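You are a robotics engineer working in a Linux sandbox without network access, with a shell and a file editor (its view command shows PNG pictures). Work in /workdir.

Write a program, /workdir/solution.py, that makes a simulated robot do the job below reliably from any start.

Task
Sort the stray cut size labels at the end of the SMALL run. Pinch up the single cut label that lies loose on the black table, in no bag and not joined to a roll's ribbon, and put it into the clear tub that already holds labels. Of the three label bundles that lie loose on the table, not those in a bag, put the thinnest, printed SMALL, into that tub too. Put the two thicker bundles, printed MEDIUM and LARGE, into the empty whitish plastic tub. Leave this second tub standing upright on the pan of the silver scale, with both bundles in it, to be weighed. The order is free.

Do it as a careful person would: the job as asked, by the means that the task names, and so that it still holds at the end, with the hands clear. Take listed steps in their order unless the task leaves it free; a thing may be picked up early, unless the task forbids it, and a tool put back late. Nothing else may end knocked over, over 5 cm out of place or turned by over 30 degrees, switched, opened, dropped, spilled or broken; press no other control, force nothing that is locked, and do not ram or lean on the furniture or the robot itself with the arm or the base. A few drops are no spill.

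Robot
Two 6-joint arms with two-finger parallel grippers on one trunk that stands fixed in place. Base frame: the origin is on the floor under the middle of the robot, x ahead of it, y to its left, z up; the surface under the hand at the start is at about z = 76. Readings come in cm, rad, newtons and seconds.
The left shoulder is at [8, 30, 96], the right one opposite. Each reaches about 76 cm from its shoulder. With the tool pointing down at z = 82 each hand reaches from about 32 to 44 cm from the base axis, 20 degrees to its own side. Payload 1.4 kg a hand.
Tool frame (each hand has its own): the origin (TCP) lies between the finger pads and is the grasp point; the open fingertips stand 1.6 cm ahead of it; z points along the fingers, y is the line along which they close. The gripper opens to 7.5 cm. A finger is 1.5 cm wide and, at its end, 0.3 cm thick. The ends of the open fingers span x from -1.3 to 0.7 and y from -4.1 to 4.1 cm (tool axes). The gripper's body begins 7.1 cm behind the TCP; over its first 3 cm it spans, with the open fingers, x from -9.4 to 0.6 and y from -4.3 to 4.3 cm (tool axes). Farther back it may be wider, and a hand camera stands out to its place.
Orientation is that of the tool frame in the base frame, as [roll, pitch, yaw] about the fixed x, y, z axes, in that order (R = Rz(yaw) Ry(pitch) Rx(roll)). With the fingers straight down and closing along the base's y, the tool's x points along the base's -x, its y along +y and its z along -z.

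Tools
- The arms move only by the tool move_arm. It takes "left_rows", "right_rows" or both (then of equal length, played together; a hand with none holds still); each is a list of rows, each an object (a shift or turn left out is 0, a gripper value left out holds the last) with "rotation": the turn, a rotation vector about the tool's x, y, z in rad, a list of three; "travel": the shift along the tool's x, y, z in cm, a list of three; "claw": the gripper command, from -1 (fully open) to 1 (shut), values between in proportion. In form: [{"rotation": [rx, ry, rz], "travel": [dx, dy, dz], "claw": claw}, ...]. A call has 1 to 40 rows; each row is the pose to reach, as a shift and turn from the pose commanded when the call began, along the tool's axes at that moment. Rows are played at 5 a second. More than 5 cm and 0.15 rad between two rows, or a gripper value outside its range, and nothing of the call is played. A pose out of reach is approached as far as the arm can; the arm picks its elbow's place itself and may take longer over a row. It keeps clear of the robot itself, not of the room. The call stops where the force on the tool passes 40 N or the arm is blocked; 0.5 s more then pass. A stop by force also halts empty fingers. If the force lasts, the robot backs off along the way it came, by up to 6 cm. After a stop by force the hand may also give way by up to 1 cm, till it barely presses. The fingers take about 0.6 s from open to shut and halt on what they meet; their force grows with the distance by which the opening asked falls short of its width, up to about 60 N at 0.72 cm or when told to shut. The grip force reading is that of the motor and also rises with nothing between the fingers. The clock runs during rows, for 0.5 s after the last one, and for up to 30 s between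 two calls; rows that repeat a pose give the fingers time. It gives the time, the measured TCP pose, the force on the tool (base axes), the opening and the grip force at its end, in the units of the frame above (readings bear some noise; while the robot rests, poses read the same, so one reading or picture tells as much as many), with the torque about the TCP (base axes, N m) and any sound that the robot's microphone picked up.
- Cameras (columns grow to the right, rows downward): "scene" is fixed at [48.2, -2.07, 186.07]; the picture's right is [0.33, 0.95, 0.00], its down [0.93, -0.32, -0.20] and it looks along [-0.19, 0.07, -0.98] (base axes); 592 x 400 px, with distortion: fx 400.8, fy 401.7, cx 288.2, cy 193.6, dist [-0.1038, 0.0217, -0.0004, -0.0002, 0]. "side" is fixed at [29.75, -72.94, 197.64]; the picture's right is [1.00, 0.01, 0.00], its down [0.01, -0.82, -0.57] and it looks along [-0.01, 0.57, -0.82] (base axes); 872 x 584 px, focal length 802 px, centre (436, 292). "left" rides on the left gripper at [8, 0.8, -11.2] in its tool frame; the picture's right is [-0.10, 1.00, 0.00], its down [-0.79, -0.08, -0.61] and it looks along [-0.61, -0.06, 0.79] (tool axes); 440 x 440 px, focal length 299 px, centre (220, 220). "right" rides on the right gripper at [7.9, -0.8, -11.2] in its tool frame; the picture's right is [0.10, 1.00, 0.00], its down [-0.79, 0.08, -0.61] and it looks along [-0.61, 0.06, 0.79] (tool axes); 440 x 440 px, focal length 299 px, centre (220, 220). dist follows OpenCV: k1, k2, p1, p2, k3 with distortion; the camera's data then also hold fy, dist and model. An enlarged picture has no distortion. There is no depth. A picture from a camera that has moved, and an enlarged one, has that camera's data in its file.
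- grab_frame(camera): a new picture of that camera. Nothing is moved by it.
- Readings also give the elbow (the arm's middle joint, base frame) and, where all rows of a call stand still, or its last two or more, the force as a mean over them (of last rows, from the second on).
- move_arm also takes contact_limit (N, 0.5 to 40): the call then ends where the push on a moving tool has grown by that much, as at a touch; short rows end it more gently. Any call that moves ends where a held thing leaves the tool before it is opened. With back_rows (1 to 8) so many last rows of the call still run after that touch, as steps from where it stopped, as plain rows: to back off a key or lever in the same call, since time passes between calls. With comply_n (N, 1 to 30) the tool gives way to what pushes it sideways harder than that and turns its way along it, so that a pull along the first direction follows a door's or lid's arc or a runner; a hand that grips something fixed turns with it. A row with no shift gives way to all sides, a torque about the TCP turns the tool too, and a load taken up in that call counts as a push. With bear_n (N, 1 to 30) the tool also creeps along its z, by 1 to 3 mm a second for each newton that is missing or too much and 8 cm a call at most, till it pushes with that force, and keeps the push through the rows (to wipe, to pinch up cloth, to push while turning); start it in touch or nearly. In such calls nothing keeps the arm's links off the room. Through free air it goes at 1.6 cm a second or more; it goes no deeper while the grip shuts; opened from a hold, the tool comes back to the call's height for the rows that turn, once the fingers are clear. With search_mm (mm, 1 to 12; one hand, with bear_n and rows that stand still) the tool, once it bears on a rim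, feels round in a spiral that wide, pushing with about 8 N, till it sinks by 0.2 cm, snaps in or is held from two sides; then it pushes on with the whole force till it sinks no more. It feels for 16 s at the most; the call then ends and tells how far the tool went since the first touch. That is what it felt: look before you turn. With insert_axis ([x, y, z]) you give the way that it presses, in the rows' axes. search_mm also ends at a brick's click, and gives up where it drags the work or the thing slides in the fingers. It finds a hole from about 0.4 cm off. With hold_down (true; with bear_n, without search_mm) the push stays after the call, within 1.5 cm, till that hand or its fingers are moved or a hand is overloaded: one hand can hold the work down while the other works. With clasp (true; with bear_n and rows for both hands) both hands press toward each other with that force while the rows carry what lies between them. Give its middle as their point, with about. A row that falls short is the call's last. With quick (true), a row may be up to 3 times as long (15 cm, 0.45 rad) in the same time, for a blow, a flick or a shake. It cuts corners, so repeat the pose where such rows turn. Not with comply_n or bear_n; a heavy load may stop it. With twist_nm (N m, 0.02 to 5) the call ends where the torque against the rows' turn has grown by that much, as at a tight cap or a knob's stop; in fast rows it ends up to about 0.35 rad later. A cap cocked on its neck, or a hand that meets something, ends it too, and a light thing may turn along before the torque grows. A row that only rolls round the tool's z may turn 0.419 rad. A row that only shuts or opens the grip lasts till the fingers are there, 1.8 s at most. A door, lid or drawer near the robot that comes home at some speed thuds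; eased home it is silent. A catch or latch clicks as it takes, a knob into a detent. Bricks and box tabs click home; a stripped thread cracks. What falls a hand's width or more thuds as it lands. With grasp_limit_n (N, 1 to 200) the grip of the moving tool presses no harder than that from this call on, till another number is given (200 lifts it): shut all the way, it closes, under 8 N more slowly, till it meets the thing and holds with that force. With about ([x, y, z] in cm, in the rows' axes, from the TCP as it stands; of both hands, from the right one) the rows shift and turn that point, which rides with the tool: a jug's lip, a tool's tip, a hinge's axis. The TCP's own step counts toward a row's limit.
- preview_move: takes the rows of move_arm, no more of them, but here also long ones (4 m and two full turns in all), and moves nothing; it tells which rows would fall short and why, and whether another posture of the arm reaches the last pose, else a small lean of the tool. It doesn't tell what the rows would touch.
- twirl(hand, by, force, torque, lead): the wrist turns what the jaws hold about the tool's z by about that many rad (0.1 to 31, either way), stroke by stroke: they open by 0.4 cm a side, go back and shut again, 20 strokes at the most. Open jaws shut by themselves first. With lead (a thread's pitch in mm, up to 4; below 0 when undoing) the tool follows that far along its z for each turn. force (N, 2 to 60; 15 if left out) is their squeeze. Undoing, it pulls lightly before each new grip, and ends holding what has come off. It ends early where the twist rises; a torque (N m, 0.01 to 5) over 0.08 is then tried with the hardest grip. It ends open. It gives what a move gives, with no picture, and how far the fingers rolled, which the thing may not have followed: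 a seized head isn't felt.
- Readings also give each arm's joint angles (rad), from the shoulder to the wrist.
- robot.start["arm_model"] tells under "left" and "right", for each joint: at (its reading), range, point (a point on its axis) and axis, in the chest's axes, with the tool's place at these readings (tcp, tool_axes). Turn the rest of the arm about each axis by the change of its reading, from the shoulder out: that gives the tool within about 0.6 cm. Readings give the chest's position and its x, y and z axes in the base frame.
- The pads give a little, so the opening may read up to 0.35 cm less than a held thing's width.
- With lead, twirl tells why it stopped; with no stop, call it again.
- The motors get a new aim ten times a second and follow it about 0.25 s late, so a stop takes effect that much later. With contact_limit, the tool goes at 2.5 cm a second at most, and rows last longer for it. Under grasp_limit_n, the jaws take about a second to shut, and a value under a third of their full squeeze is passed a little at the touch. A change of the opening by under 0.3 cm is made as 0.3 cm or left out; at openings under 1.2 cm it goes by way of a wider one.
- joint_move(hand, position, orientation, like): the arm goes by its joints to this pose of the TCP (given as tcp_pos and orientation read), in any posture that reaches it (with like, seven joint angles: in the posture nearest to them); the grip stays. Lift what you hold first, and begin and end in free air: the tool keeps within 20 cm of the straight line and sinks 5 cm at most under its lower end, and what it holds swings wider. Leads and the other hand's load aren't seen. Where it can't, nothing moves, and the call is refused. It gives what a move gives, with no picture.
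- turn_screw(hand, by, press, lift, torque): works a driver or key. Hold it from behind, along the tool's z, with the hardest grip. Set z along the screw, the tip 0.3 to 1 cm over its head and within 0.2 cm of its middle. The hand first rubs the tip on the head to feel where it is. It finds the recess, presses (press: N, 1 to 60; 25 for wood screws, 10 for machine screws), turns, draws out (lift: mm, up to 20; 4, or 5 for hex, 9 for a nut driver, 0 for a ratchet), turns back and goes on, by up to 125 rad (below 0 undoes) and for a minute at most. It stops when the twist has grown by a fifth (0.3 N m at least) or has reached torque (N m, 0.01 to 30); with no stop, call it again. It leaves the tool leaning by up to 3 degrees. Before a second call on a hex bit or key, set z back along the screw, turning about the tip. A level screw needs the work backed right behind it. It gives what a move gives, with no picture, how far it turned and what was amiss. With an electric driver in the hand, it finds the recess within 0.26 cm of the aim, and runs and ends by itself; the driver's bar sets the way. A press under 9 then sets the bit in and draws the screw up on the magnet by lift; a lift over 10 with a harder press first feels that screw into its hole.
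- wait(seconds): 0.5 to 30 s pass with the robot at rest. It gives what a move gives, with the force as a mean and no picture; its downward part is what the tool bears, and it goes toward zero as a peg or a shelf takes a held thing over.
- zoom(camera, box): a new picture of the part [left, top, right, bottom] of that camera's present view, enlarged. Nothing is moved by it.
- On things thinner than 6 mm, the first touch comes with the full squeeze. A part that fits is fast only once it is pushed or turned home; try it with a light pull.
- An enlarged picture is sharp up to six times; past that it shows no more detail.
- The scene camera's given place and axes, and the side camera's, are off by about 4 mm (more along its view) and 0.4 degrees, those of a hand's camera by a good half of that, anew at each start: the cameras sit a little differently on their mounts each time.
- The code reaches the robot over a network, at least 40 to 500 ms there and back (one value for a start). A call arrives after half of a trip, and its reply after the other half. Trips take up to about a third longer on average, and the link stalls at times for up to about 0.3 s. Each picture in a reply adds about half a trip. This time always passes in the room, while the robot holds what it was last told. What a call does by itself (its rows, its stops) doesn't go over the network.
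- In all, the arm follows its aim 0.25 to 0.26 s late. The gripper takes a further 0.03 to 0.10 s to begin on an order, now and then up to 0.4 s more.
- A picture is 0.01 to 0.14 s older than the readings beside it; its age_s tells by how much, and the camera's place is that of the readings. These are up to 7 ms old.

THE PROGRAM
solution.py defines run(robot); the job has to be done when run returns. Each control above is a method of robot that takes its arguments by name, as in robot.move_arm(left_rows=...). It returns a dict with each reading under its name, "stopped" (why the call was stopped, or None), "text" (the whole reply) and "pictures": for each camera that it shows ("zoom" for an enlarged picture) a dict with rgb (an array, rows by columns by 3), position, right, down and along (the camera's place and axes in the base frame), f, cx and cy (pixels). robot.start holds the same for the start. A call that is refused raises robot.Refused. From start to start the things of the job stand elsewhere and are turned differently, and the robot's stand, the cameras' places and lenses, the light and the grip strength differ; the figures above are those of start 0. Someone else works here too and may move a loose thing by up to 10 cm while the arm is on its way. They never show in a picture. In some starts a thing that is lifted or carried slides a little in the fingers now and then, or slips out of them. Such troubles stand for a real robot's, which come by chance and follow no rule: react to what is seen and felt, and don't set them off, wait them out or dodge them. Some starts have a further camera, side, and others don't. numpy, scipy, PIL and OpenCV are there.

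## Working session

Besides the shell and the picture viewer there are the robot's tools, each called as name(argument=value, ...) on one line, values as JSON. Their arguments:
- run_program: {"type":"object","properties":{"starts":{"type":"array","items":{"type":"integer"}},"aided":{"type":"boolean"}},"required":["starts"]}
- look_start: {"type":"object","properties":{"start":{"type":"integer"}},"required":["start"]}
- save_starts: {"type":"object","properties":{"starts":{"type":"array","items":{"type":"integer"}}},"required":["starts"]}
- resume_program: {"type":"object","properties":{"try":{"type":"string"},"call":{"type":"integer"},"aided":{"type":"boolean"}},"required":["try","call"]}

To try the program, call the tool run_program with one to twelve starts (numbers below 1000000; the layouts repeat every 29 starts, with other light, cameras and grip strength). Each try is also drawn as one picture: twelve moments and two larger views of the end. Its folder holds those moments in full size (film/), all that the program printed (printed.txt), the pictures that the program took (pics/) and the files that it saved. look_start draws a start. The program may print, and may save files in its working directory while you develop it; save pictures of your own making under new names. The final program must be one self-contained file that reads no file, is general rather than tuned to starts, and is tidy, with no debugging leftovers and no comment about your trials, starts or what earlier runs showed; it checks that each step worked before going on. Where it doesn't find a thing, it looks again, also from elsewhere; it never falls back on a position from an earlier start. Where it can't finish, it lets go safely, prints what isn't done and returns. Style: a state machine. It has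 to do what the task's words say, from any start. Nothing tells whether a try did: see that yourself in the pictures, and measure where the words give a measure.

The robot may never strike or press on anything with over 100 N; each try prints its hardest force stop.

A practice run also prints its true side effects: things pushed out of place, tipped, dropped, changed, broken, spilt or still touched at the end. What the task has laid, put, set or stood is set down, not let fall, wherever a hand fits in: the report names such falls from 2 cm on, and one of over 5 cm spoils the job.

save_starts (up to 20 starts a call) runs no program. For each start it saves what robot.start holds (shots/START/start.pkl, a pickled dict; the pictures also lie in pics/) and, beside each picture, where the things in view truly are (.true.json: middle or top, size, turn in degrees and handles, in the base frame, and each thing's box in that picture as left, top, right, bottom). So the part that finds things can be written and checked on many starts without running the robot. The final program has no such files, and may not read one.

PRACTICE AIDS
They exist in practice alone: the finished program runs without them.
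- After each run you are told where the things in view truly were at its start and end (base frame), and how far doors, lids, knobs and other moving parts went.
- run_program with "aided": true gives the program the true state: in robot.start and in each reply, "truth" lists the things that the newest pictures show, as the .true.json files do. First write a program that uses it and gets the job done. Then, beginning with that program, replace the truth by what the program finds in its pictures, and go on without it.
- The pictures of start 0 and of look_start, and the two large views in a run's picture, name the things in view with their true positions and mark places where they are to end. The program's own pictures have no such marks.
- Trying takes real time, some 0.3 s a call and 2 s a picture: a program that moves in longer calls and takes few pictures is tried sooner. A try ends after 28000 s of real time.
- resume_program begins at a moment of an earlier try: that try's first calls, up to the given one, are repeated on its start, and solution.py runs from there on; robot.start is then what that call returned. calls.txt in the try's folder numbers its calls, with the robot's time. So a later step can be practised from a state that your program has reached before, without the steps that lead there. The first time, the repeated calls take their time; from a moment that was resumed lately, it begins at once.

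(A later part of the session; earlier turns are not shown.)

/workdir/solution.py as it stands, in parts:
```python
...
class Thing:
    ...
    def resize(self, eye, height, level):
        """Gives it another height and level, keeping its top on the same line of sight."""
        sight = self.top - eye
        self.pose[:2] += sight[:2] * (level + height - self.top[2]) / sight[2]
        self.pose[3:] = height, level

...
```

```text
truly, at the start (base frame, cm): single cut label middle [32.5, -30.0, 76.0], its own corners [[31.4, -26.9, 76.0], [29.2, -29.6, 76.0], [33.6, -33.1, 76.1], [35.8, -30.3, 76.0]], 100% lying open; label tub middle [52.3, -29.2, 81.9], turned -90.0 degrees; bundle of 100 SMALL labels middle [34.0, 1.0, 76.8], turned -90.0 degrees; bundle of 150 MEDIUM labels middle [35.2, 8.6, 77.2], turned -65.0 degrees; spare tub middle [47.0, 12.0, 81.9], turned -90.0 degrees; bundle of 200 LARGE labels middle [35.5, 22.0, 77.6], turned 160.0 degrees; kitchen scale pan top [64.0, 16.8, 77.8], turned 0.0 degrees; fourth label of the ribbon middle [43.1, -35.7, 80.9], its own corners [[41.0, -33.7, 80.1], [40.5, -37.2, 80.1], [45.3, -37.8, 80.3], [45.8, -34.3, 80.3]], 99% lying open; label roll middle [43.1, -35.7, 78.7], turned -97.0 degrees; third label of the ribbon middle [45.2, -36.0, 77.8], its own corners [[45.8, -34.3, 80.3], [45.4, -37.8, 80.3], [43.2, -37.5, 76.0], [43.7, -34.1, 76.0]], 54% lying open; second label of the ribbon middle [40.6, -35.4, 76.0], its own corners [[43.6, -34.1, 76.0], [43.2, -37.5, 76.0], [37.6, -36.8, 76.0], [38.1, -33.4, 76.0]], 100% lying open; end label of the ribbon middle [35.0, -34.7, 76.0], its own corners [[38.0, -33.4, 76.0], [37.6, -36.8, 76.0], [32.0, -36.1, 76.0], [32.4, -32.7, 76.0]], 100% lying open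; brand label middle [43.3, -21.4, 77.1], its own corners [[40.2, -20.6, 76.3], [41.4, -23.9, 76.1], [46.4, -22.2, 77.9], [45.2, -18.9, 78.2]], 100% lying open; brand label middle [41.6, -20.7, 76.7], its own corners [[44.5, -22.0, 77.1], [43.9, -18.7, 77.8], [38.6, -19.3, 76.1], [39.1, -22.8, 76.0]], 100% lying open; brand label middle [41.8, -20.4, 76.8], its own corners [[43.6, -23.2, 76.9], [45.0, -20.1, 77.8], [40.1, -17.5, 76.7], [38.6, -20.6, 76.1]], 100% lying open; size label middle [49.7, -30.1, 76.5], its own corners [[50.2, -26.9, 76.6], [47.0, -28.2, 76.5], [49.2, -33.4, 76.5], [52.4, -32.0, 76.5]], 100% lying open
truly, at the end (base frame, cm): single cut label middle [53.0, -29.9, 76.8], its own corners [[54.9, -27.5, 76.8], [51.5, -27.4, 76.8], [51.2, -31.5, 77.1], [54.4, -32.3, 77.5]], 100% lying open; label tub middle [52.4, -29.2, 81.9], turned -90.0 degrees; bundle of 100 SMALL labels middle [53.0, -29.3, 77.5], turned -89.0 degrees; bundle of 150 MEDIUM labels middle [63.7, 16.3, 82.6], turned 65.0 degrees; spare tub middle [63.9, 16.3, 83.7], turned -90.0 degrees; bundle of 200 LARGE labels middle [65.0, 15.6, 79.8], turned 64.0 degrees; kitchen scale pan top [64.0, 16.8, 77.8], turned 0.0 degrees; care label middle [38.1, -44.8, 76.7], its own corners [[35.1, -43.4, 76.6], [35.4, -46.8, 76.6], [41.0, -46.2, 76.4], [40.6, -42.7, 76.3]], 100% lying open; brand label middle [38.9, -47.9, 76.1], its own corners [[38.4, -44.6, 76.0], [35.7, -46.9, 76.1], [39.4, -51.1, 76.1], [42.0, -48.9, 76.1]], 100% lying open; concrete weight middle [43.2, 51.1, 78.6], turned -90.0 degrees; size label middle [38.0, -44.9, 76.3], its own corners [[34.8, -44.2, 76.7], [35.9, -47.5, 76.5], [41.3, -45.6, 76.3], [40.1, -42.3, 76.2]], 100% lying open; size label middle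 [40.0, -46.7, 76.8], its own corners [[39.2, -49.8, 76.7], [42.5, -48.7, 76.4], [40.8, -43.4, 77.2], [37.5, -44.5, 77.4]], 100% lying open; care label middle [40.3, -47.3, 76.2], its own corners [[38.2, -44.7, 76.2], [37.0, -48.0, 76.2], [42.3, -49.9, 76.2], [43.5, -46.6, 76.2]], 100% lying open; brand label middle [39.3, -44.7, 76.1], its own corners [[38.5, -47.9, 76.1], [41.8, -46.9, 76.0], [40.2, -41.5, 76.1], [36.9, -42.5, 76.1]], 100% lying open; care label middle [41.8, -52.0, 76.2], its own corners [[42.6, -55.2, 76.3], [45.1, -52.7, 76.3], [41.1, -48.7, 76.0], [38.6, -51.2, 76.1]], 100% lying open; size label middle [41.1, -44.8, 76.5], its own corners [[38.0, -43.4, 77.1], [38.4, -46.9, 76.8], [44.1, -46.2, 76.5], [43.7, -42.7, 76.6]], 100% lying open
truly, parts that move: kitchen scale tare button slides from 0 (shut) to 2 (open) mm: -0 at the start, -0 to -0 on the way, -0 at the end; top thread box lid turns from 0 (shut) to 150 (open) degrees: -0 at the start, -0 to -0 on the way, -0 at the end
Done.

start 133: the program ran to its end; ended at 278 s after 175 calls; force stops 0; side effects: none; picture: runs/031_start133/film.png
truly, at the start (base frame, cm): single cut label middle [27.5, -25.0, 76.0], its own corners [[26.4, -21.9, 76.0], [24.2, -24.6, 76.0], [28.6, -28.1, 76.1], [30.8, -25.3, 76.0]], 100% lying open; label tub middle [47.3, -24.2, 81.9], turned -90.0 degrees; bundle of 100 SMALL labels middle [27.8, 6.6, 76.8], turned -93.0 degrees; bundle of 150 MEDIUM labels middle [27.0, 15.5, 77.2], turned -111.0 degrees; spare tub middle [41.1, 15.6, 81.9], turned -91.0 degrees; bundle of 200 LARGE labels middle [28.8, 24.5, 77.6], turned 158.0 degrees; kitchen scale pan top [59.0, 21.8, 77.8], turned 0.0 degrees; fourth label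 of the ribbon middle [38.1, -30.7, 80.9], its own corners [[36.0, -28.7, 80.1], [35.5, -32.2, 80.1], [40.3, -32.8, 80.3], [40.8, -29.3, 80.3]], 99% lying open; label roll middle [38.1, -30.7, 78.7], turned -97.0 degrees; end label of the ribbon middle [30.0, -29.7, 76.0], its own corners [[33.0, -28.4, 76.0], [32.6, -31.8, 76.0], [27.0, -31.1, 76.0], [27.4, -27.7, 76.0]], 100% lying open; second label of the ribbon middle [35.6, -30.4, 76.0], its own corners [[38.6, -29.1, 76.0], [38.2, -32.5, 76.0], [32.6, -31.8, 76.0], [33.1, -28.4, 76.0]], 100% lying open; third label of the ribbon middle [40.2, -31.0, 77.8], its own corners [[40.8, -29.3, 80.3], [40.4, -32.8, 80.3], [38.2, -32.5, 76.0], [38.7, -29.1, 76.0]], 54% lying open; care label middle [33.1, -39.8, 76.7], its own corners [[30.1, -38.4, 76.6], [30.4, -41.8, 76.6], [36.0, -41.2, 76.4], [35.6, -37.7, 76.3]], 100% lying open; care label middle [36.2, -38.0, 76.2], its own corners [[39.5, -38.6, 76.0], [38.3, -35.4, 76.1], [33.0, -37.2, 76.1], [34.2, -40.5, 76.2]], 100% lying open; size label middle [33.0, -39.9, 76.3], its own corners [[29.8, -39.2, 76.7], [30.9, -42.5, 76.5], [36.3, -40.6, 76.3], [35.1, -37.3, 76.2]], 100% lying open; brand label middle [34.3, -39.7, 76.1], its own corners [[33.5, -42.9, 76.1], [36.8, -41.9, 76.0], [35.2, -36.5, 76.1], [31.9, -37.5, 76.1]], 100% lying open
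truly, at the end (base frame, cm): single cut label middle [48.0, -24.4, 76.8], its own corners [[49.4, -21.5, 76.9], [46.0, -22.0, 76.8], [46.6, -27.0, 76.6], [50.0, -26.7, 77.1]], 100% lying open; label tub middle [47.2, -24.2, 81.9], turned -90.0 degrees; bundle of 100 SMALL labels middle [46.5, -24.2, 77.5], turned -81.0 degrees; bundle of 150 MEDIUM labels middle [59.7, 21.1, 82.6], turned -27.0 degrees; spare tub middle [59.2, 21.5, 83.7], turned -96.0 degrees; bundle of 200 LARGE labels middle [57.9, 22.1, 79.8], turned 65.0 degrees; kitchen scale pan top [59.0, 21.8, 77.8], turned 0.0 degrees; brand label middle [33.9, -42.9, 76.1], its own corners [[33.4, -39.6, 76.0], [30.7, -41.9, 76.1], [34.4, -46.1, 76.1], [37.0, -43.9, 76.1]], 100% lying open; concrete weight middle [38.2, 56.1, 78.6], turned -90.0 degrees; care label middle [33.1, -39.8, 76.7], its own corners [[30.1, -38.4, 76.6], [30.4, -41.8, 76.6], [36.0, -41.2, 76.4], [35.6, -37.7, 76.3]], 100% lying open; size label middle [35.0, -41.7, 76.8], its own corners [[34.2, -44.8, 76.7], [37.5, -43.7, 76.4], [35.8, -38.4, 77.2], [32.5, -39.5, 77.4]], 100% lying open; size label middle [33.0, -39.9, 76.3], its own corners [[29.8, -39.2, 76.7], [30.9, -42.5, 76.5], [36.3, -40.6, 76.3], [35.1, -37.3, 76.2]], 100% lying open; care label middle [36.8, -47.0, 76.2], its own corners [[37.6, -50.2, 76.3], [40.1, -47.7, 76.3], [36.1, -43.7, 76.0], [33.6, -46.2, 76.1]], 100% lying open; care label middle [35.3, -42.3, 76.2], its own corners [[33.2, -39.7, 76.2], [32.0, -43.0, 76.2], [37.3, -44.9, 76.2], [38.5, -41.6, 76.2]], 100% lying open; brand label middle [34.3, -39.7, 76.1], its own corners [[33.5, -42.9, 76.1], [36.8, -41.9, 76.0], [35.2, -36.5, 76.1], [31.9, -37.5, 76.1]], 100% lying open; care label middle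 [37.6, -43.6, 76.4], its own corners [[40.4, -45.3, 76.4], [40.3, -41.8, 76.6], [34.7, -42.0, 76.3], [34.8, -45.5, 76.1]], 100% lying open
truly, parts that move: kitchen scale tare button slides from 0 (shut) to 2 (open) mm: -0 at the start, -0 to -0 on the way, -0 at the end; top thread box lid turns from 0 (shut) to 150 (open) degrees: -0 at the start, -0 to -0 on the way, -0 at the end
SMALL: the item is not where it was
Done.

start 134: the program ran to its end; ended at 248 s after 173 calls; force stops 0; side effects: none; picture: runs/031_start134/film.png
truly, at the start (base frame, cm): single cut label middle [32.5, -20.0, 76.0], its own corners [[31.4, -16.9, 76.0], [29.2, -19.6, 76.0], [33.6, -23.1, 76.1], [35.8, -20.3, 76.0]], 100% lying open; label tub middle [52.3, -19.2, 81.9], turned -90.0 degrees; bundle of 100 SMALL labels middle [34.0, 11.0, 76.8], turned -90.0 degrees; bundle of 150 MEDIUM labels middle [35.8, 17.9, 77.2], turned 1.0 degrees; spare tub middle [46.1, 31.3, 81.9], turned -95.0 degrees; bundle of 200 LARGE labels middle [34.0, 31.7, 77.6], turned -100.0 degrees; kitchen scale pan top [64.0, 26.8, 77.8], turned 0.0 degrees; fourth label of the ribbon middle [43.1, -25.7, 80.9], its own corners [[41.0, -23.7, 80.1], [40.5, -27.2, 80.1], [45.3, -27.8, 80.3], [45.8, -24.3, 80.3]], 99% lying open; label roll middle [43.1, -25.7, 78.7], turned -97.0 degrees; care label middle [38.1, -34.8, 76.7], its own corners [[35.1, -33.4, 76.6], [35.4, -36.8, 76.6], [41.0, -36.2, 76.4], [40.6, -32.7, 76.3]], 100% lying open; care label middle [41.2, -33.0, 76.2], its own corners [[44.5, -33.6, 76.0], [43.3, -30.4, 76.1], [38.0, -32.2, 76.1], [39.2, -35.5, 76.2]], 100% lying open; third label of the ribbon middle [45.2, -26.0, 77.8], its own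 corners [[45.8, -24.3, 80.3], [45.4, -27.8, 80.3], [43.2, -27.5, 76.0], [43.7, -24.1, 76.0]], 54% lying open; size label middle [41.1, -34.8, 76.5], its own corners [[38.0, -33.4, 77.1], [38.4, -36.9, 76.8], [44.1, -36.2, 76.5], [43.7, -32.7, 76.6]], 100% lying open; brand label middle [44.5, -34.2, 76.9], its own corners [[42.5, -36.9, 76.8], [45.9, -37.1, 77.0], [46.3, -31.5, 76.5], [42.8, -31.3, 76.3]], 100% lying open; brand label middle [44.2, -33.8, 76.7], its own corners [[43.4, -30.5, 76.3], [41.0, -33.0, 76.4], [44.9, -37.0, 76.8], [47.4, -34.5, 77.0]], 100% lying open; size label middle [38.0, -34.9, 76.3], its own corners [[34.8, -34.2, 76.7], [35.9, -37.5, 76.5], [41.3, -35.6, 76.3], [40.1, -32.3, 76.2]], 100% lying open
truly, at the end (base frame, cm): single cut label middle [53.1, -19.9, 76.9], its own corners [[54.4, -16.9, 76.9], [51.0, -17.4, 76.7], [51.8, -22.7, 77.2], [55.2, -22.2, 77.4]], 100% lying open; label tub middle [52.5, -19.1, 81.9], turned -90.0 degrees; bundle of 100 SMALL labels middle [51.8, -19.3, 77.5], turned -80.0 degrees; bundle of 150 MEDIUM labels middle [64.6, 26.1, 79.4], turned 86.0 degrees; spare tub middle [64.5, 26.3, 83.7], turned -102.0 degrees; bundle of 200 LARGE labels middle [64.3, 26.2, 82.2], turned 179.0 degrees; kitchen scale pan top [64.0, 26.8, 77.8], turned 0.0 degrees; concrete weight middle [43.2, 61.1, 78.6], turned -90.0 degrees; brand label middle [38.9, -37.9, 76.1], its own corners [[38.4, -34.6, 76.0], [35.7, -36.9, 76.1], [39.4, -41.1, 76.1], [42.0, -38.9, 76.1]], 100% lying open; care label middle [41.8, -42.0, 76.2], its own corners [[42.6, -45.2, 76.3], [45.1, -42.7, 76.3], [41.1, -38.7, 76.0], [38.6, -41.2, 76.1]], 100% lying open; care label middle [38.1, -34.8, 76.7], its own corners [[35.1, -33.4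, 76.6], [35.4, -36.8, 76.6], [41.0, -36.2, 76.4], [40.6, -32.7, 76.3]], 100% lying open; size label middle [40.0, -36.7, 76.8], its own corners [[39.2, -39.8, 76.7], [42.5, -38.7, 76.4], [40.8, -33.4, 77.2], [37.5, -34.5, 77.4]], 100% lying open; size label middle [38.0, -34.9, 76.3], its own corners [[34.8, -34.2, 76.7], [35.9, -37.5, 76.5], [41.3, -35.6, 76.3], [40.1, -32.3, 76.2]], 100% lying open; care label middle [40.3, -37.3, 76.2], its own corners [[38.2, -34.7, 76.2], [37.0, -38.0, 76.2], [42.3, -39.9, 76.2], [43.5, -36.6, 76.2]], 100% lying open; care label middle [43.9, -43.2, 76.2], its own corners [[46.5, -45.2, 76.0], [46.9, -41.8, 76.1], [41.3, -41.0, 76.0], [40.9, -44.6, 76.2]], 100% lying open; care label middle [42.6, -38.6, 76.4], its own corners [[45.4, -40.3, 76.4], [45.3, -36.8, 76.6], [39.7, -37.0, 76.3], [39.8, -40.5, 76.1]], 100% lying open
truly, parts that move: kitchen scale tare button slides from 0 (shut) to 2 (open) mm: -0 at the start, -0 to -0 on the way, -0 at the end; top thread box lid turns from 0 (shut) to 150 (open) degrees: -0 at the start, -0 to -0 on the way, -0 at the end
Done.

start 135: the program ran to its end; ended at 269 s after 176 calls; force stops 0; side effects: none; picture: runs/031_start135/film.png
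truly, at the start (base frame, cm): single cut label middle [32.5, -25.0, 76.0], its own corners [[31.4, -21.9, 76.0], [29.2, -24.6, 76.0], [33.6, -28.1, 76.1], [35.8, -25.3, 76.0]], 100% lying open; label tub middle [52.3, -24.2, 81.9], turned -90.0 degrees; bundle of 100 SMALL labels middle [32.5, 9.2, 76.8], turned 154.0 degrees; bundle of 150 MEDIUM labels middle [34.2, 17.1, 77.2], turned -91.0 degrees; spare tub middle [47.0, 17.0, 81.9], turned -90.0 degrees; bundle of 200 LARGE labels middle [46.4, 28.8, 77.6], turned -130.0 degrees; kitchen scale pan top [64.0, 21.8, 77.8], turned 0.0 degrees; fourth label of the ribbon middle [43.1, -30.7, 80.9], its own corners [[41.0, -28.7, 80.1], [40.5, -32.2, 80.1], [45.3, -32.8, 80.3], [45.8, -29.3, 80.3]], 99% lying open; label roll middle [43.1, -30.7, 78.7], turned -97.0 degrees; third label of the ribbon middle [45.2, -31.0, 77.8], its own corners [[45.8, -29.3, 80.3], [45.4, -32.8, 80.3], [43.2, -32.5, 76.0], [43.7, -29.1, 76.0]], 54% lying open; second label of the ribbon middle [40.6, -30.4, 76.0], its own corners [[43.6, -29.1, 76.0], [43.2, -32.5, 76.0], [37.6, -31.8, 76.0], [38.1, -28.4, 76.0]], 100% lying open; end label of the ribbon middle [35.0, -29.7, 76.0], its own corners [[38.0, -28.4, 76.0], [37.6, -31.8, 76.0], [32.0, -31.1, 76.0], [32.4, -27.7, 76.0]], 100% lying open; care label middle [41.2, -38.0, 76.2], its own corners [[44.5, -38.6, 76.0], [43.3, -35.4, 76.1], [38.0, -37.2, 76.1], [39.2, -40.5, 76.2]], 100% lying open; brand label middle [45.1, -36.6, 76.1], its own corners [[48.3, -37.3, 76.1], [47.2, -34.0, 76.1], [41.8, -35.8, 76.2], [43.0, -39.1, 76.2]], 100% lying open; care label middle [38.1, -39.8, 76.7], its own corners [[35.1, -38.4, 76.6], [35.4, -41.8, 76.6], [41.0, -41.2, 76.4], [40.6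, -37.7, 76.3]], 100% lying open; brand label middle [44.2, -38.8, 76.7], its own corners [[43.4, -35.5, 76.3], [41.0, -38.0, 76.4], [44.9, -42.0, 76.8], [47.4, -39.5, 77.0]], 100% lying open
truly, at the end (base frame, cm): single cut label middle [52.3, -24.8, 76.8], its own corners [[53.5, -21.8, 76.8], [50.1, -22.5, 76.7], [51.1, -27.7, 77.1], [54.5, -27.0, 77.4]], 100% lying open; label tub middle [52.3, -24.1, 81.9], turned -90.0 degrees; bundle of 100 SMALL labels middle [52.5, -24.1, 77.5], turned 100.0 degrees; bundle of 150 MEDIUM labels middle [62.9, 21.5, 79.4], turned -112.0 degrees; spare tub middle [64.1, 21.0, 83.7], turned -94.0 degrees; bundle of 200 LARGE labels middle [67.3, 19.7, 79.9], turned 164.0 degrees; kitchen scale pan top [64.0, 21.8, 77.8], turned 0.0 degrees; concrete weight middle [43.2, 56.1, 78.6], turned -90.0 degrees; brand label middle [38.9, -42.9, 76.1], its own corners [[38.4, -39.6, 76.0], [35.7, -41.9, 76.1], [39.4, -46.1, 76.1], [42.0, -43.9, 76.1]], 100% lying open; care label middle [38.1, -39.8, 76.7], its own corners [[35.1, -38.4, 76.6], [35.4, -41.8, 76.6], [41.0, -41.2, 76.4], [40.6, -37.7, 76.3]], 100% lying open; size label middle [38.0, -39.9, 76.3], its own corners [[34.8, -39.2, 76.7], [35.9, -42.5, 76.5], [41.3, -40.6, 76.3], [40.1, -37.3, 76.2]], 100% lying open; care label middle [41.8, -47.0, 76.2], its own corners [[42.6, -50.2, 76.3], [45.1, -47.7, 76.3], [41.1, -43.7, 76.0], [38.6, -46.2, 76.1]], 100% lying open; size label middle [40.0, -41.7, 76.8], its own corners [[39.2, -44.8, 76.7], [42.5, -43.7, 76.4], [40.8, -38.4, 77.2], [37.5, -39.5, 77.4]], 100% lying open; care label middle [40.3, -42.3, 76.2], its own corners [[38.2, -39.7, 76.2], [37.0, -43.0, 76.2], [42.3, -44.9, 76.2], [43.5, -41.6, 76.2]],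 100% lying open; brand label middle [39.3, -39.7, 76.1], its own corners [[38.5, -42.9, 76.1], [41.8, -41.9, 76.0], [40.2, -36.5, 76.1], [36.9, -37.5, 76.1]], 100% lying open; care label middle [43.9, -48.2, 76.2], its own corners [[46.5, -50.2, 76.0], [46.9, -46.8, 76.1], [41.3, -46.0, 76.0], [40.9, -49.6, 76.2]], 100% lying open
truly, parts that move: kitchen scale tare button slides from 0 (shut) to 2 (open) mm: -0 at the start, -0 to -0 on the way, -0 at the end
SMALL: the item is not where it was
Done.

start 136: the program ran to its end; ended at 263 s after 164 calls; force stops 0; side effects: none; picture: runs/031_start136/film.png
truly, at the start (base frame, cm): single cut label middle [32.5, -25.0, 76.0], its own corners [[31.4, -21.9, 76.0], [29.2, -24.6, 76.0], [33.6, -28.1, 76.1], [35.8, -25.3, 76.0]], 100% lying open; label tub middle [52.3, -24.2, 81.9], turned -90.0 degrees; bundle of 100 SMALL labels middle [33.8, 6.9, 76.8], turned 161.0 degrees; bundle of 150 MEDIUM labels middle [34.0, 14.0, 77.2], turned -90.0 degrees; spare tub middle [46.2, 27.8, 81.9], turned -174.0 degrees; bundle of 200 LARGE labels middle [31.6, 26.3, 77.6], turned 149.0 degrees; kitchen scale pan top [64.0, 21.8, 77.8], turned 0.0 degrees; fourth label of the ribbon middle [43.1, -30.7, 80.9], its own corners [[41.0, -28.7, 80.1], [40.5, -32.2, 80.1], [45.3, -32.8, 80.3], [45.8, -29.3, 80.3]], 99% lying open; label roll middle [43.1, -30.7, 78.7], turned -97.0 degrees; third label of the ribbon middle [45.2, -31.0, 77.8], its own corners [[45.8, -29.3, 80.3], [45.4, -32.8, 80.3], [43.2, -32.5, 76.0], [43.7, -29.1, 76.0]], 54% lying open; second label of the ribbon middle [40.6, -30.4, 76.0], its own corners [[43.6, -29.1, 76.0], [43.2, -32.5, 76.0], [37.6, -31.8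, 76.0], [38.1, -28.4, 76.0]], 100% lying open; end label of the ribbon middle [35.0, -29.7, 76.0], its own corners [[38.0, -28.4, 76.0], [37.6, -31.8, 76.0], [32.0, -31.1, 76.0], [32.4, -27.7, 76.0]], 100% lying open; care label middle [41.2, -38.0, 76.2], its own corners [[44.5, -38.6, 76.0], [43.3, -35.4, 76.1], [38.0, -37.2, 76.1], [39.2, -40.5, 76.2]], 100% lying open; brand label middle [45.1, -36.6, 76.1], its own corners [[48.3, -37.3, 76.1], [47.2, -34.0, 76.1], [41.8, -35.8, 76.2], [43.0, -39.1, 76.2]], 100% lying open; brand label middle [44.2, -38.8, 76.7], its own corners [[43.4, -35.5, 76.3], [41.0, -38.0, 76.4], [44.9, -42.0, 76.8], [47.4, -39.5, 77.0]], 100% lying open; care label middle [38.1, -39.8, 76.7], its own corners [[35.1, -38.4, 76.6], [35.4, -41.8, 76.6], [41.0, -41.2, 76.4], [40.6, -37.7, 76.3]], 100% lying open
truly, at the end (base frame, cm): single cut label middle [53.2, -24.4, 76.8], its own corners [[54.8, -21.7, 76.9], [51.4, -21.7, 76.8], [51.5, -27.1, 76.5], [54.9, -27.1, 77.0]], 100% lying open; label tub middle [52.2, -24.1, 81.9], turned -90.0 degrees; bundle of 100 SMALL labels middle [52.2, -24.0, 77.5], turned 93.0 degrees; bundle of 150 MEDIUM labels middle [63.4, 21.8, 82.6], turned -90.0 degrees; spare tub middle [64.0, 22.0, 83.7], turned -174.0 degrees; bundle of 200 LARGE labels middle [64.7, 22.0, 79.8], turned -92.0 degrees; kitchen scale pan top [64.0, 21.8, 77.8], turned 0.0 degrees; concrete weight middle [43.2, 56.1, 78.6], turned -90.0 degrees; brand label middle [38.9, -42.9, 76.1], its own corners [[38.4, -39.6, 76.0], [35.7, -41.9, 76.1], [39.4, -46.1, 76.1], [42.0, -43.9, 76.1]], 100% lying open; care label middle [38.1, -39.8, 76.7], its own corners [[35.1, -38.4, 76.6], [35.4, -41.8, 76.6], [41.0, -41.2, 76.4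], [40.6, -37.7, 76.3]], 100% lying open; size label middle [38.0, -39.9, 76.3], its own corners [[34.8, -39.2, 76.7], [35.9, -42.5, 76.5], [41.3, -40.6, 76.3], [40.1, -37.3, 76.2]], 100% lying open; size label middle [40.0, -41.7, 76.8], its own corners [[39.2, -44.8, 76.7], [42.5, -43.7, 76.4], [40.8, -38.4, 77.2], [37.5, -39.5, 77.4]], 100% lying open; care label middle [41.8, -47.0, 76.2], its own corners [[42.6, -50.2, 76.3], [45.1, -47.7, 76.3], [41.1, -43.7, 76.0], [38.6, -46.2, 76.1]], 100% lying open; care label middle [40.3, -42.3, 76.2], its own corners [[38.2, -39.7, 76.2], [37.0, -43.0, 76.2], [42.3, -44.9, 76.2], [43.5, -41.6, 76.2]], 100% lying open; care label middle [42.6, -43.6, 76.4], its own corners [[45.4, -45.3, 76.4], [45.3, -41.8, 76.6], [39.7, -42.0, 76.3], [39.8, -45.5, 76.1]], 100% lying open; care label middle [43.9, -48.2, 76.2], its own corners [[46.5, -50.2, 76.0], [46.9, -46.8, 76.1], [41.3, -46.0, 76.0], [40.9, -49.6, 76.2]], 100% lying open
truly, parts that move: kitchen scale tare button slides from 0 (shut) to 2 (open) mm: -0 at the start, -0 to -0 on the way, -0 at the end; top thread box lid turns from 0 (shut) to 150 (open) degrees: -0 at the start, -0 to -0 on the way, -0 at the end
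Done.

start 137: the program ran to its end; ended at 262 s after 175 calls; force stops 0; side effects: none; picture: runs/031_start137/film.png
truly, at the start (base frame, cm): single cut label middle [32.5, -20.0, 76.0], its own corners [[31.4, -16.9, 76.0], [29.2, -19.6, 76.0], [33.6, -23.1, 76.1], [35.8, -20.3, 76.0]], 100% lying open; label tub middle [52.3, -19.2, 81.9], turned -90.0 degrees; bundle of 100 SMALL labels middle [32.9, 12.7, 76.8], turned 124.0 degrees; bundle of 150 MEDIUM labels middle [32.4, 28.4, 77.2], turned 16.0 degrees; spare tub middle [47.0, 22.0, 81.9], turned -90.0 degrees; bundle of 200 LARGE labels middle [39.6, 34.2, 77.6], turned -118.0 degrees; kitchen scale pan top [64.0, 26.8, 77.8], turned 0.0 degrees; fourth label of the ribbon middle [43.1, -25.7, 80.9], its own corners [[41.0, -23.7, 80.1], [40.5, -27.2, 80.1], [45.3, -27.8, 80.3], [45.8, -24.3, 80.3]], 99% lying open; label roll middle [43.1, -25.7, 78.7], turned -97.0 degrees; third label of the ribbon middle [45.2, -26.0, 77.8], its own corners [[45.8, -24.3, 80.3], [45.4, -27.8, 80.3], [43.2, -27.5, 76.0], [43.7, -24.1, 76.0]], 54% lying open; care label middle [38.1, -34.8, 76.7], its own corners [[35.1, -33.4, 76.6], [35.4, -36.8, 76.6], [41.0, -36.2, 76.4], [40.6, -32.7, 76.3]], 100% lying open; care label middle [41.2, -33.0, 76.2], its own corners [[44.5, -33.6, 76.0], [43.3, -30.4, 76.1], [38.0, -32.2, 76.1], [39.2, -35.5, 76.2]], 100% lying open; size label middle [41.1, -34.8, 76.5], its own corners [[38.0, -33.4, 77.1], [38.4, -36.9, 76.8], [44.1, -36.2, 76.5], [43.7, -32.7, 76.6]], 100% lying open; brand label middle [44.5, -34.2, 76.9], its own corners [[42.5, -36.9, 76.8], [45.9, -37.1, 77.0], [46.3, -31.5, 76.5], [42.8, -31.3, 76.3]], 100% lying open; brand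 label middle [44.2, -33.8, 76.7], its own corners [[43.4, -30.5, 76.3], [41.0, -33.0, 76.4], [44.9, -37.0, 76.8], [47.4, -34.5, 77.0]], 100% lying open; second label of the ribbon middle [40.6, -25.4, 76.0], its own corners [[43.6, -24.1, 76.0], [43.2, -27.5, 76.0], [37.6, -26.8, 76.0], [38.1, -23.4, 76.0]], 100% lying open
truly, at the end (base frame, cm): single cut label middle [52.4, -20.8, 76.8], its own corners [[54.0, -19.8, 76.7], [50.6, -19.8, 77.0], [51.1, -23.0, 77.2], [54.4, -22.2, 76.5]], 86% lying open; label tub middle [53.1, -18.9, 81.9], turned -96.0 degrees; bundle of 100 SMALL labels middle [54.9, -18.5, 77.5], turned 103.0 degrees; bundle of 150 MEDIUM labels middle [64.8, 26.3, 79.4], turned -104.0 degrees; spare tub middle [64.0, 26.4, 83.7], turned -91.0 degrees; bundle of 200 LARGE labels middle [64.2, 26.1, 82.2], turned -102.0 degrees; kitchen scale pan top [64.0, 26.8, 77.8], turned 0.0 degrees; concrete weight middle [43.2, 61.1, 78.6], turned -90.0 degrees; brand label middle [38.9, -37.9, 76.1], its own corners [[38.4, -34.6, 76.0], [35.7, -36.9, 76.1], [39.4, -41.1, 76.1], [42.0, -38.9, 76.1]], 100% lying open; care label middle [41.8, -42.0, 76.2], its own corners [[42.6, -45.2, 76.3], [45.1, -42.7, 76.3], [41.1, -38.7, 76.0], [38.6, -41.2, 76.1]], 100% lying open; care label middle [38.1, -34.8, 76.7], its own corners [[35.1, -33.4, 76.6], [35.4, -36.8, 76.6], [41.0, -36.2, 76.4], [40.6, -32.7, 76.3]], 100% lying open; size label middle [40.0, -36.7, 76.8], its own corners [[39.2, -39.8, 76.7], [42.5, -38.7, 76.4], [40.8, -33.4, 77.2], [37.5, -34.5, 77.4]], 100% lying open; size label middle [38.0, -34.9, 76.3], its own corners [[34.8, -34.2, 76.7], [35.9, -37.5, 76.5], [41.3, -35.6, 76.3], [40.1, -32.3, 76.2]], 100% lying open; care label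 middle [40.3, -37.3, 76.2], its own corners [[38.2, -34.7, 76.2], [37.0, -38.0, 76.2], [42.3, -39.9, 76.2], [43.5, -36.6, 76.2]], 100% lying open; care label middle [43.9, -43.2, 76.2], its own corners [[46.5, -45.2, 76.0], [46.9, -41.8, 76.1], [41.3, -41.0, 76.0], [40.9, -44.6, 76.2]], 100% lying open; care label middle [42.6, -38.6, 76.4], its own corners [[45.4, -40.3, 76.4], [45.3, -36.8, 76.6], [39.7, -37.0, 76.3], [39.8, -40.5, 76.1]], 100% lying open
truly, parts that move: kitchen scale tare button slides from 0 (shut) to 2 (open) mm: -0 at the start, -0 to -0 on the way, -0 at the end; top thread box lid turns from 0 (shut) to 150 (open) degrees: -0 at the start, -0 to -0 on the way, -0 at the end
Done.

start 138: the program ran to its end; ended at 249 s after 160 calls; force stops 0; side effects: none; picture: runs/031_start138/film.png
truly, at the start (base frame, cm): single cut label middle [32.5, -25.0, 76.0], its own corners [[31.4, -21.9, 76.0], [29.2, -24.6, 76.0], [33.6, -28.1, 76.1], [35.8, -25.3, 76.0]], 100% lying open; label tub middle [52.3, -24.2, 81.9], turned -90.0 degrees; bundle of 100 SMALL labels middle [34.2, 13.6, 76.8], turned -117.0 degrees; bundle of 150 MEDIUM labels middle [33.5, 23.6, 77.2], turned 63.0 degrees; spare tub middle [47.0, 17.0, 81.9], turned -90.0 degrees; bundle of 200 LARGE labels middle [39.1, 31.2, 77.6], turned 83.0 degrees; kitchen scale pan top [64.0, 21.8, 77.8], turned 0.0 degrees; fourth label of the ribbon middle [43.1, -30.7, 80.9], its own corners [[41.0, -28.7, 80.1], [40.5, -32.2, 80.1], [45.3, -32.8, 80.3], [45.8, -29.3, 80.3]], 99% lying open; label roll middle [43.1, -30.7, 78.7], turned -97.0 degrees; second label of the ribbon middle [40.6, -30.4, 76.0], its own corners [[43.6, -29.1, 76.0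], [43.2, -32.5, 76.0], [37.6, -31.8, 76.0], [38.1, -28.4, 76.0]], 100% lying open; end label of the ribbon middle [35.0, -29.7, 76.0], its own corners [[38.0, -28.4, 76.0], [37.6, -31.8, 76.0], [32.0, -31.1, 76.0], [32.4, -27.7, 76.0]], 100% lying open; care label middle [41.2, -38.0, 76.2], its own corners [[44.5, -38.6, 76.0], [43.3, -35.4, 76.1], [38.0, -37.2, 76.1], [39.2, -40.5, 76.2]], 100% lying open; brand label middle [45.1, -36.6, 76.1], its own corners [[48.3, -37.3, 76.1], [47.2, -34.0, 76.1], [41.8, -35.8, 76.2], [43.0, -39.1, 76.2]], 100% lying open; care label middle [38.1, -39.8, 76.7], its own corners [[35.1, -38.4, 76.6], [35.4, -41.8, 76.6], [41.0, -41.2, 76.4], [40.6, -37.7, 76.3]], 100% lying open; brand label middle [44.2, -38.8, 76.7], its own corners [[43.4, -35.5, 76.3], [41.0, -38.0, 76.4], [44.9, -42.0, 76.8], [47.4, -39.5, 77.0]], 100% lying open; brand label middle [44.5, -39.2, 76.9], its own corners [[42.5, -41.9, 76.8], [45.9, -42.1, 77.0], [46.3, -36.5, 76.5], [42.8, -36.3, 76.3]], 100% lying open
truly, at the end (base frame, cm): single cut label middle [53.3, -25.0, 76.8], its own corners [[54.1, -21.8, 76.8], [50.8, -22.9, 76.7], [52.4, -28.0, 76.9], [55.7, -27.1, 77.0]], 100% lying open; label tub middle [53.4, -24.1, 81.9], turned -83.0 degrees; bundle of 100 SMALL labels middle [52.9, -24.3, 77.5], turned -81.0 degrees; bundle of 150 MEDIUM labels middle [64.4, 20.4, 82.6], turned 70.0 degrees; spare tub middle [64.0, 20.8, 83.7], turned -93.0 degrees; bundle of 200 LARGE labels middle [63.2, 20.6, 79.8], turned 69.0 degrees; concrete weight middle [43.2, 56.1, 78.6], turned -90.0 degrees; brand label middle [38.9, -42.9, 76.1], its own corners [[38.4, -39.6, 76.0], [35.7, -41.9, 76.1], [39.4, -46.1, 76.1], [42.0, -43.9, 76.1]],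 100% lying open; care label middle [38.1, -39.8, 76.7], its own corners [[35.1, -38.4, 76.6], [35.4, -41.8, 76.6], [41.0, -41.2, 76.4], [40.6, -37.7, 76.3]], 100% lying open; size label middle [38.0, -39.9, 76.3], its own corners [[34.8, -39.2, 76.7], [35.9, -42.5, 76.5], [41.3, -40.6, 76.3], [40.1, -37.3, 76.2]], 100% lying open; care label middle [41.8, -47.0, 76.2], its own corners [[42.6, -50.2, 76.3], [45.1, -47.7, 76.3], [41.1, -43.7, 76.0], [38.6, -46.2, 76.1]], 100% lying open; size label middle [40.0, -41.7, 76.8], its own corners [[39.2, -44.8, 76.7], [42.5, -43.7, 76.4], [40.8, -38.4, 77.2], [37.5, -39.5, 77.4]], 100% lying open; care label middle [40.3, -42.3, 76.2], its own corners [[38.2, -39.7, 76.2], [37.0, -43.0, 76.2], [42.3, -44.9, 76.2], [43.5, -41.6, 76.2]], 100% lying open; care label middle [43.9, -48.2, 76.2], its own corners [[46.5, -50.2, 76.0], [46.9, -46.8, 76.1], [41.3, -46.0, 76.0], [40.9, -49.6, 76.2]], 100% lying open; care label middle [42.6, -43.6, 76.4], its own corners [[45.4, -45.3, 76.4], [45.3, -41.8, 76.6], [39.7, -42.0, 76.3], [39.8, -45.5, 76.1]], 100% lying open; size label middle [41.1, -39.8, 76.5], its own corners [[38.0, -38.4, 77.1], [38.4, -41.9, 76.8], [44.1, -41.2, 76.5], [43.7, -37.7, 76.6]], 100% lying open
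truly, parts that move: kitchen scale tare button slides from 0 (shut) to 2 (open) mm: -0 at the start, -0 to -0 on the way, -0 at the end; top thread box lid turns from 0 (shut) to 150 (open) degrees: -0 at the start, -0 to -0 on the way, -0 at the end
Done.
```

```bash
cd /workdir; ls runs/031_start127/film runs/031_start127/pics | tail -25 | tr '\n' ' '; python3 - <<'EOF'
import glob,json,numpy as np
from PIL import Image,ImageDraw
im=Image.new('RGB',(1600,1080))
for i,s in enumerate(range(127,139)):
    f=sorted(glob.glob(f'runs/031_start{s}/pics/*_scene.png'))[-1]
    p=Image.open(f).convert('RGB')
    d=json.load(open(f[:-4]+'.json'))
    pos=np.array(d['position']);A=np.array([d['right'],d['down'],d['along']])
    l=A@(np.array([50,-2,80])-pos); u,v=l[:2]/l[2]*d['f']+[d['cx'],d['cy']]
    c=p.crop((int(u-155),int(v-140),int(u+155),int(v+140))).resize((400,360),Image.LANCZOS)
    ImageDraw.Draw(c).text((4,4),str(s),fill=(255,255,0))
    im.paste(c,((i%4)*400,(i//4)*360))
im.save('v/final_ends.png')
EOF
md5sum solution.py /tmp/final_031.py
```

```text
171_left.png 174_left.json 174_left.png 181_left.json 181_left.png 183_left.json 183_left.png 186_left.json 186_left.png 196_scene.json 196_scene.png 197_zoom.json 197_zoom.png 199_left.json 199_left.png 202_left.json 202_left.png 204_left.json 204_left.png 221_scene.json 221_scene.png 222_zoom.json 222_zoom.png 223_zoom.json 223_zoom.png 33d7554beff8440a16be9ea5b98eaa5c  solution.py
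33d7554beff8440a16be9ea5b98eaa5c  /tmp/final_031.py
```

View /workdir/v/final_ends.png

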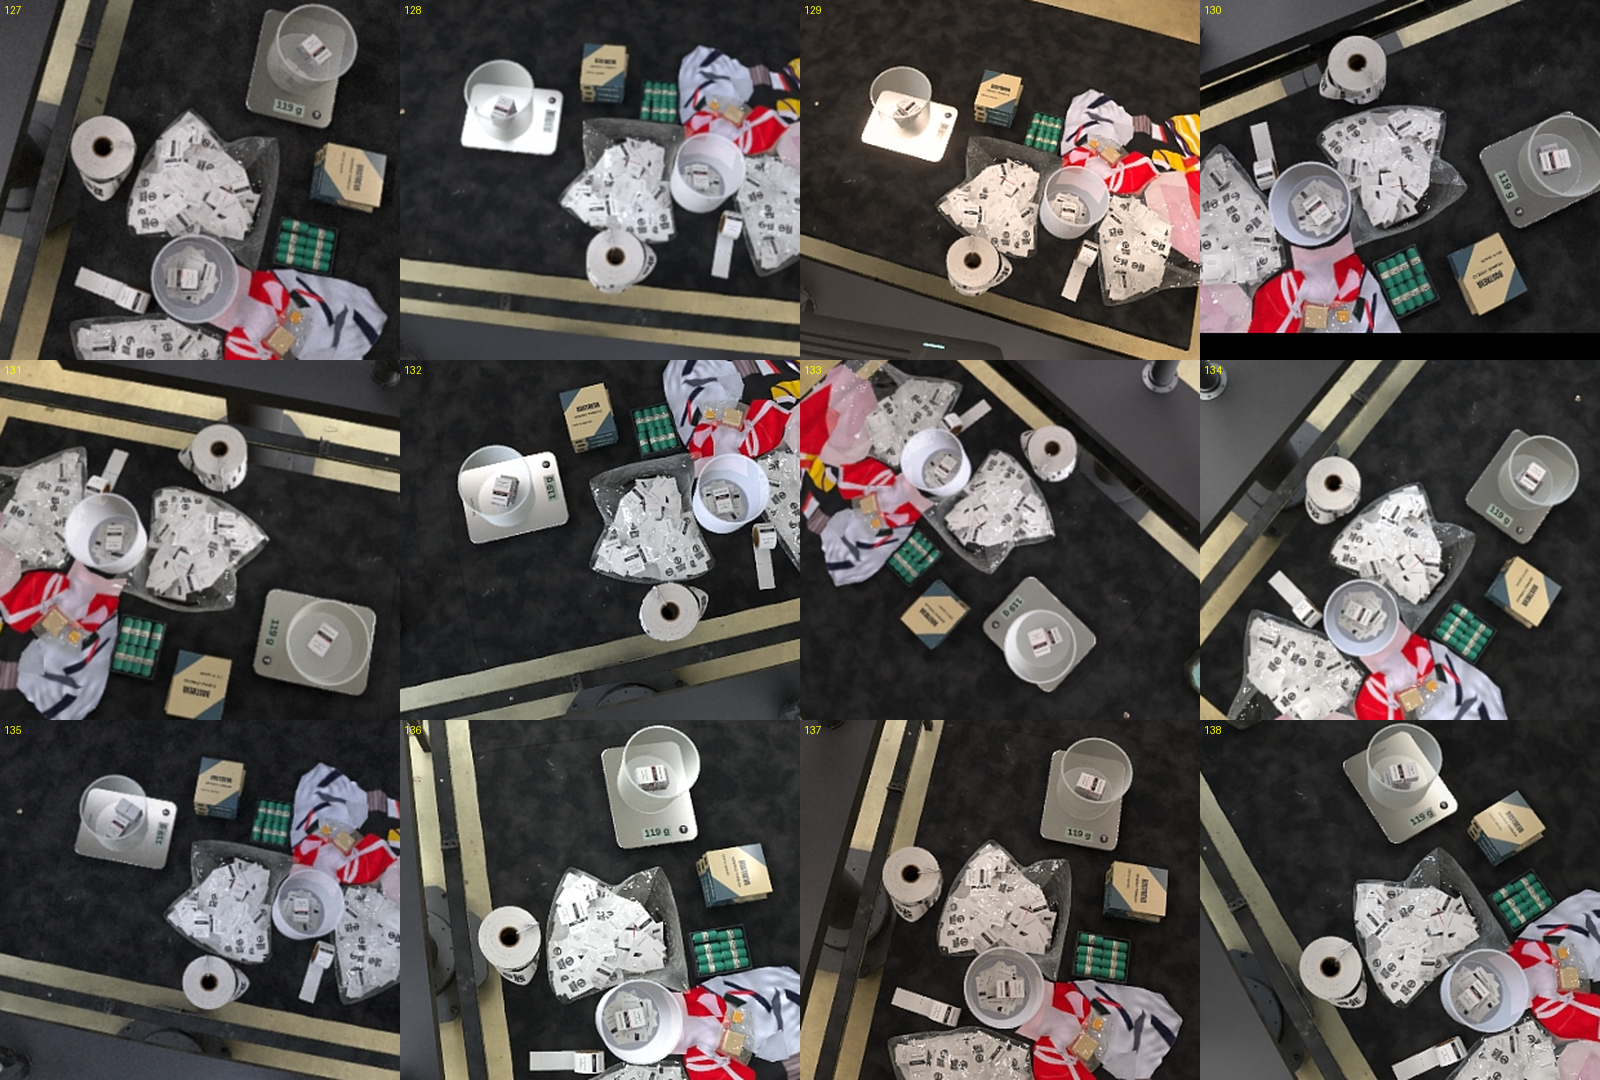

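View /workdir/runs/031_start127/film.png

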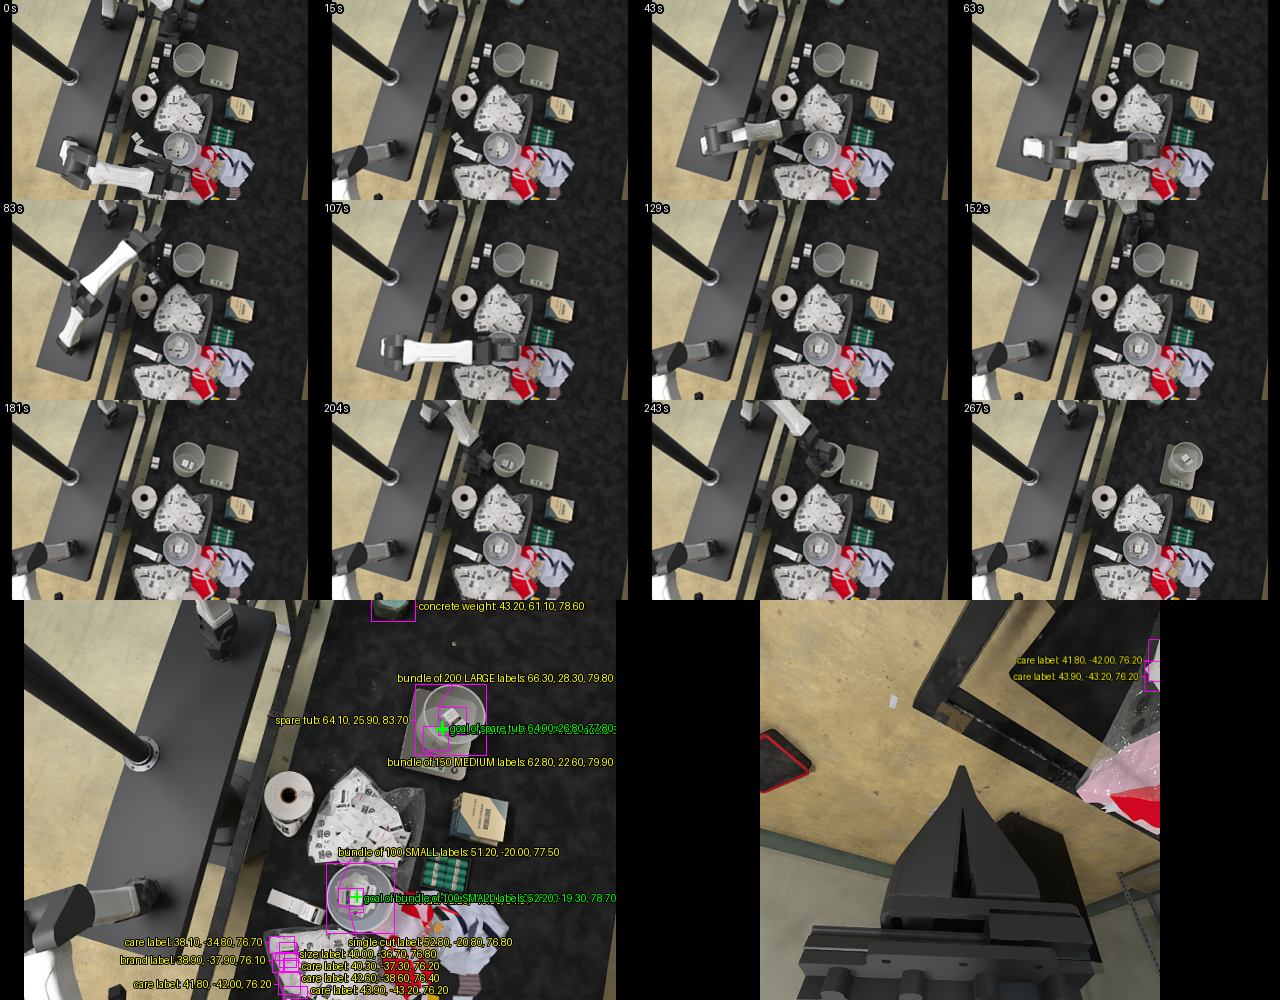

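```bash
cd /workdir; ls -d runs/02[6-9]* runs/03* | sed 's/runs\///' | tr '\n' ' '; echo; for d in runs/028*; do echo $d; ls $d; cat $d/printed.txt; tail -3 $d/calls.txt; grep -c "" $d/log.txt; grep "SETBACK\|stop " $d/log.txt | cut -c1-150; grep -c "^     T" $d/log.txt; done; echo; grep -l "40 N" runs/02[6-9]*/log.txt runs/030*/log.txt; grep -h "Not done\|left the tool\|slipped" runs/02[6-9]*/printed.txt runs/03*/printed.txt
```

```text
026_start100 026_start101 026_start102 026_start103 026_start104 026_start105 026_start106 026_start107 027_start108 027_start109 027_start110 027_start111 027_start112 027_start113 027_start114 027_start115 027_start116 027_start117 028_start51 028_start52 028_start54 029_start116 029_start118 029_start119 029_start120 029_start121 029_start122 029_start123 029_start124 029_start125 029_start126 030_start112 030_start114 030_start118 031_start127 031_start128 031_start129 031_start130 031_start131 031_start132 031_start133 031_start134 031_start135 031_start136 031_start137 031_start138 
runs/028_start51
calls.txt
film
film.png
log.txt
pics
printed.txt
solution.py
label: provoked drop
label: provoked drop
label: provoked drop
label: provoked drop
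Done.
91 145.3 s zoom
92 145.7 s zoom
93 146.1 s zoom
80
SETBACK label provoked drop
SETBACK label provoked drop
SETBACK label provoked drop
SETBACK label provoked drop
16
runs/028_start52
calls.txt
film
film.png
log.txt
pics
printed.txt
solution.py
label: provoked drop
label: provoked drop
label: the label cannot be found
label: the label cannot be found
label: the label cannot be found
Not done: the label is not at the label tub.
164 242.0 s zoom
165 243.2 s zoom
166 244.3 s zoom
110
SETBACK label provoked drop
SETBACK label provoked drop
SETBACK label the label cannot be found
SETBACK label the label cannot be found
SETBACK label the label cannot be found
38
runs/028_start54
calls.txt
film
film.png
log.txt
pics
printed.txt
solution.py
label: provoked drop
label: no hand can get at it
label: no hand can get at it
label: no hand can get at it
label: no hand can get at it
label: no hand can get at it
label: no hand can get at it
label: no hand can get at it
label: no hand can get at it
Not done: the label is not at the label tub.
118 105.4 s zoom
119 105.8 s zoom
120 106.2 s zoom
127
SETBACK label provoked drop
SETBACK label no hand can get at it
SETBACK label no hand can get at it
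SETBACK label no hand can get at it
SETBACK label no hand can get at it
SETBACK label no hand can get at it
SETBACK label no hand can get at it
SETBACK label no hand can get at it
SETBACK label no hand can get at it
15

runs/027_start112/log.txt
runs/027_start114/log.txt
runs/029_start118/log.txt
Not done: the SMALL is not at the label tub.
Not done: the label is not at the label tub.
Not done: the label is not at the label tub.
Not done: the label is not at the label tub.
MEDIUM: the left arm stopped in row 7 (left hand): the held thing left the tool; the commanded pose is now the measured one
```

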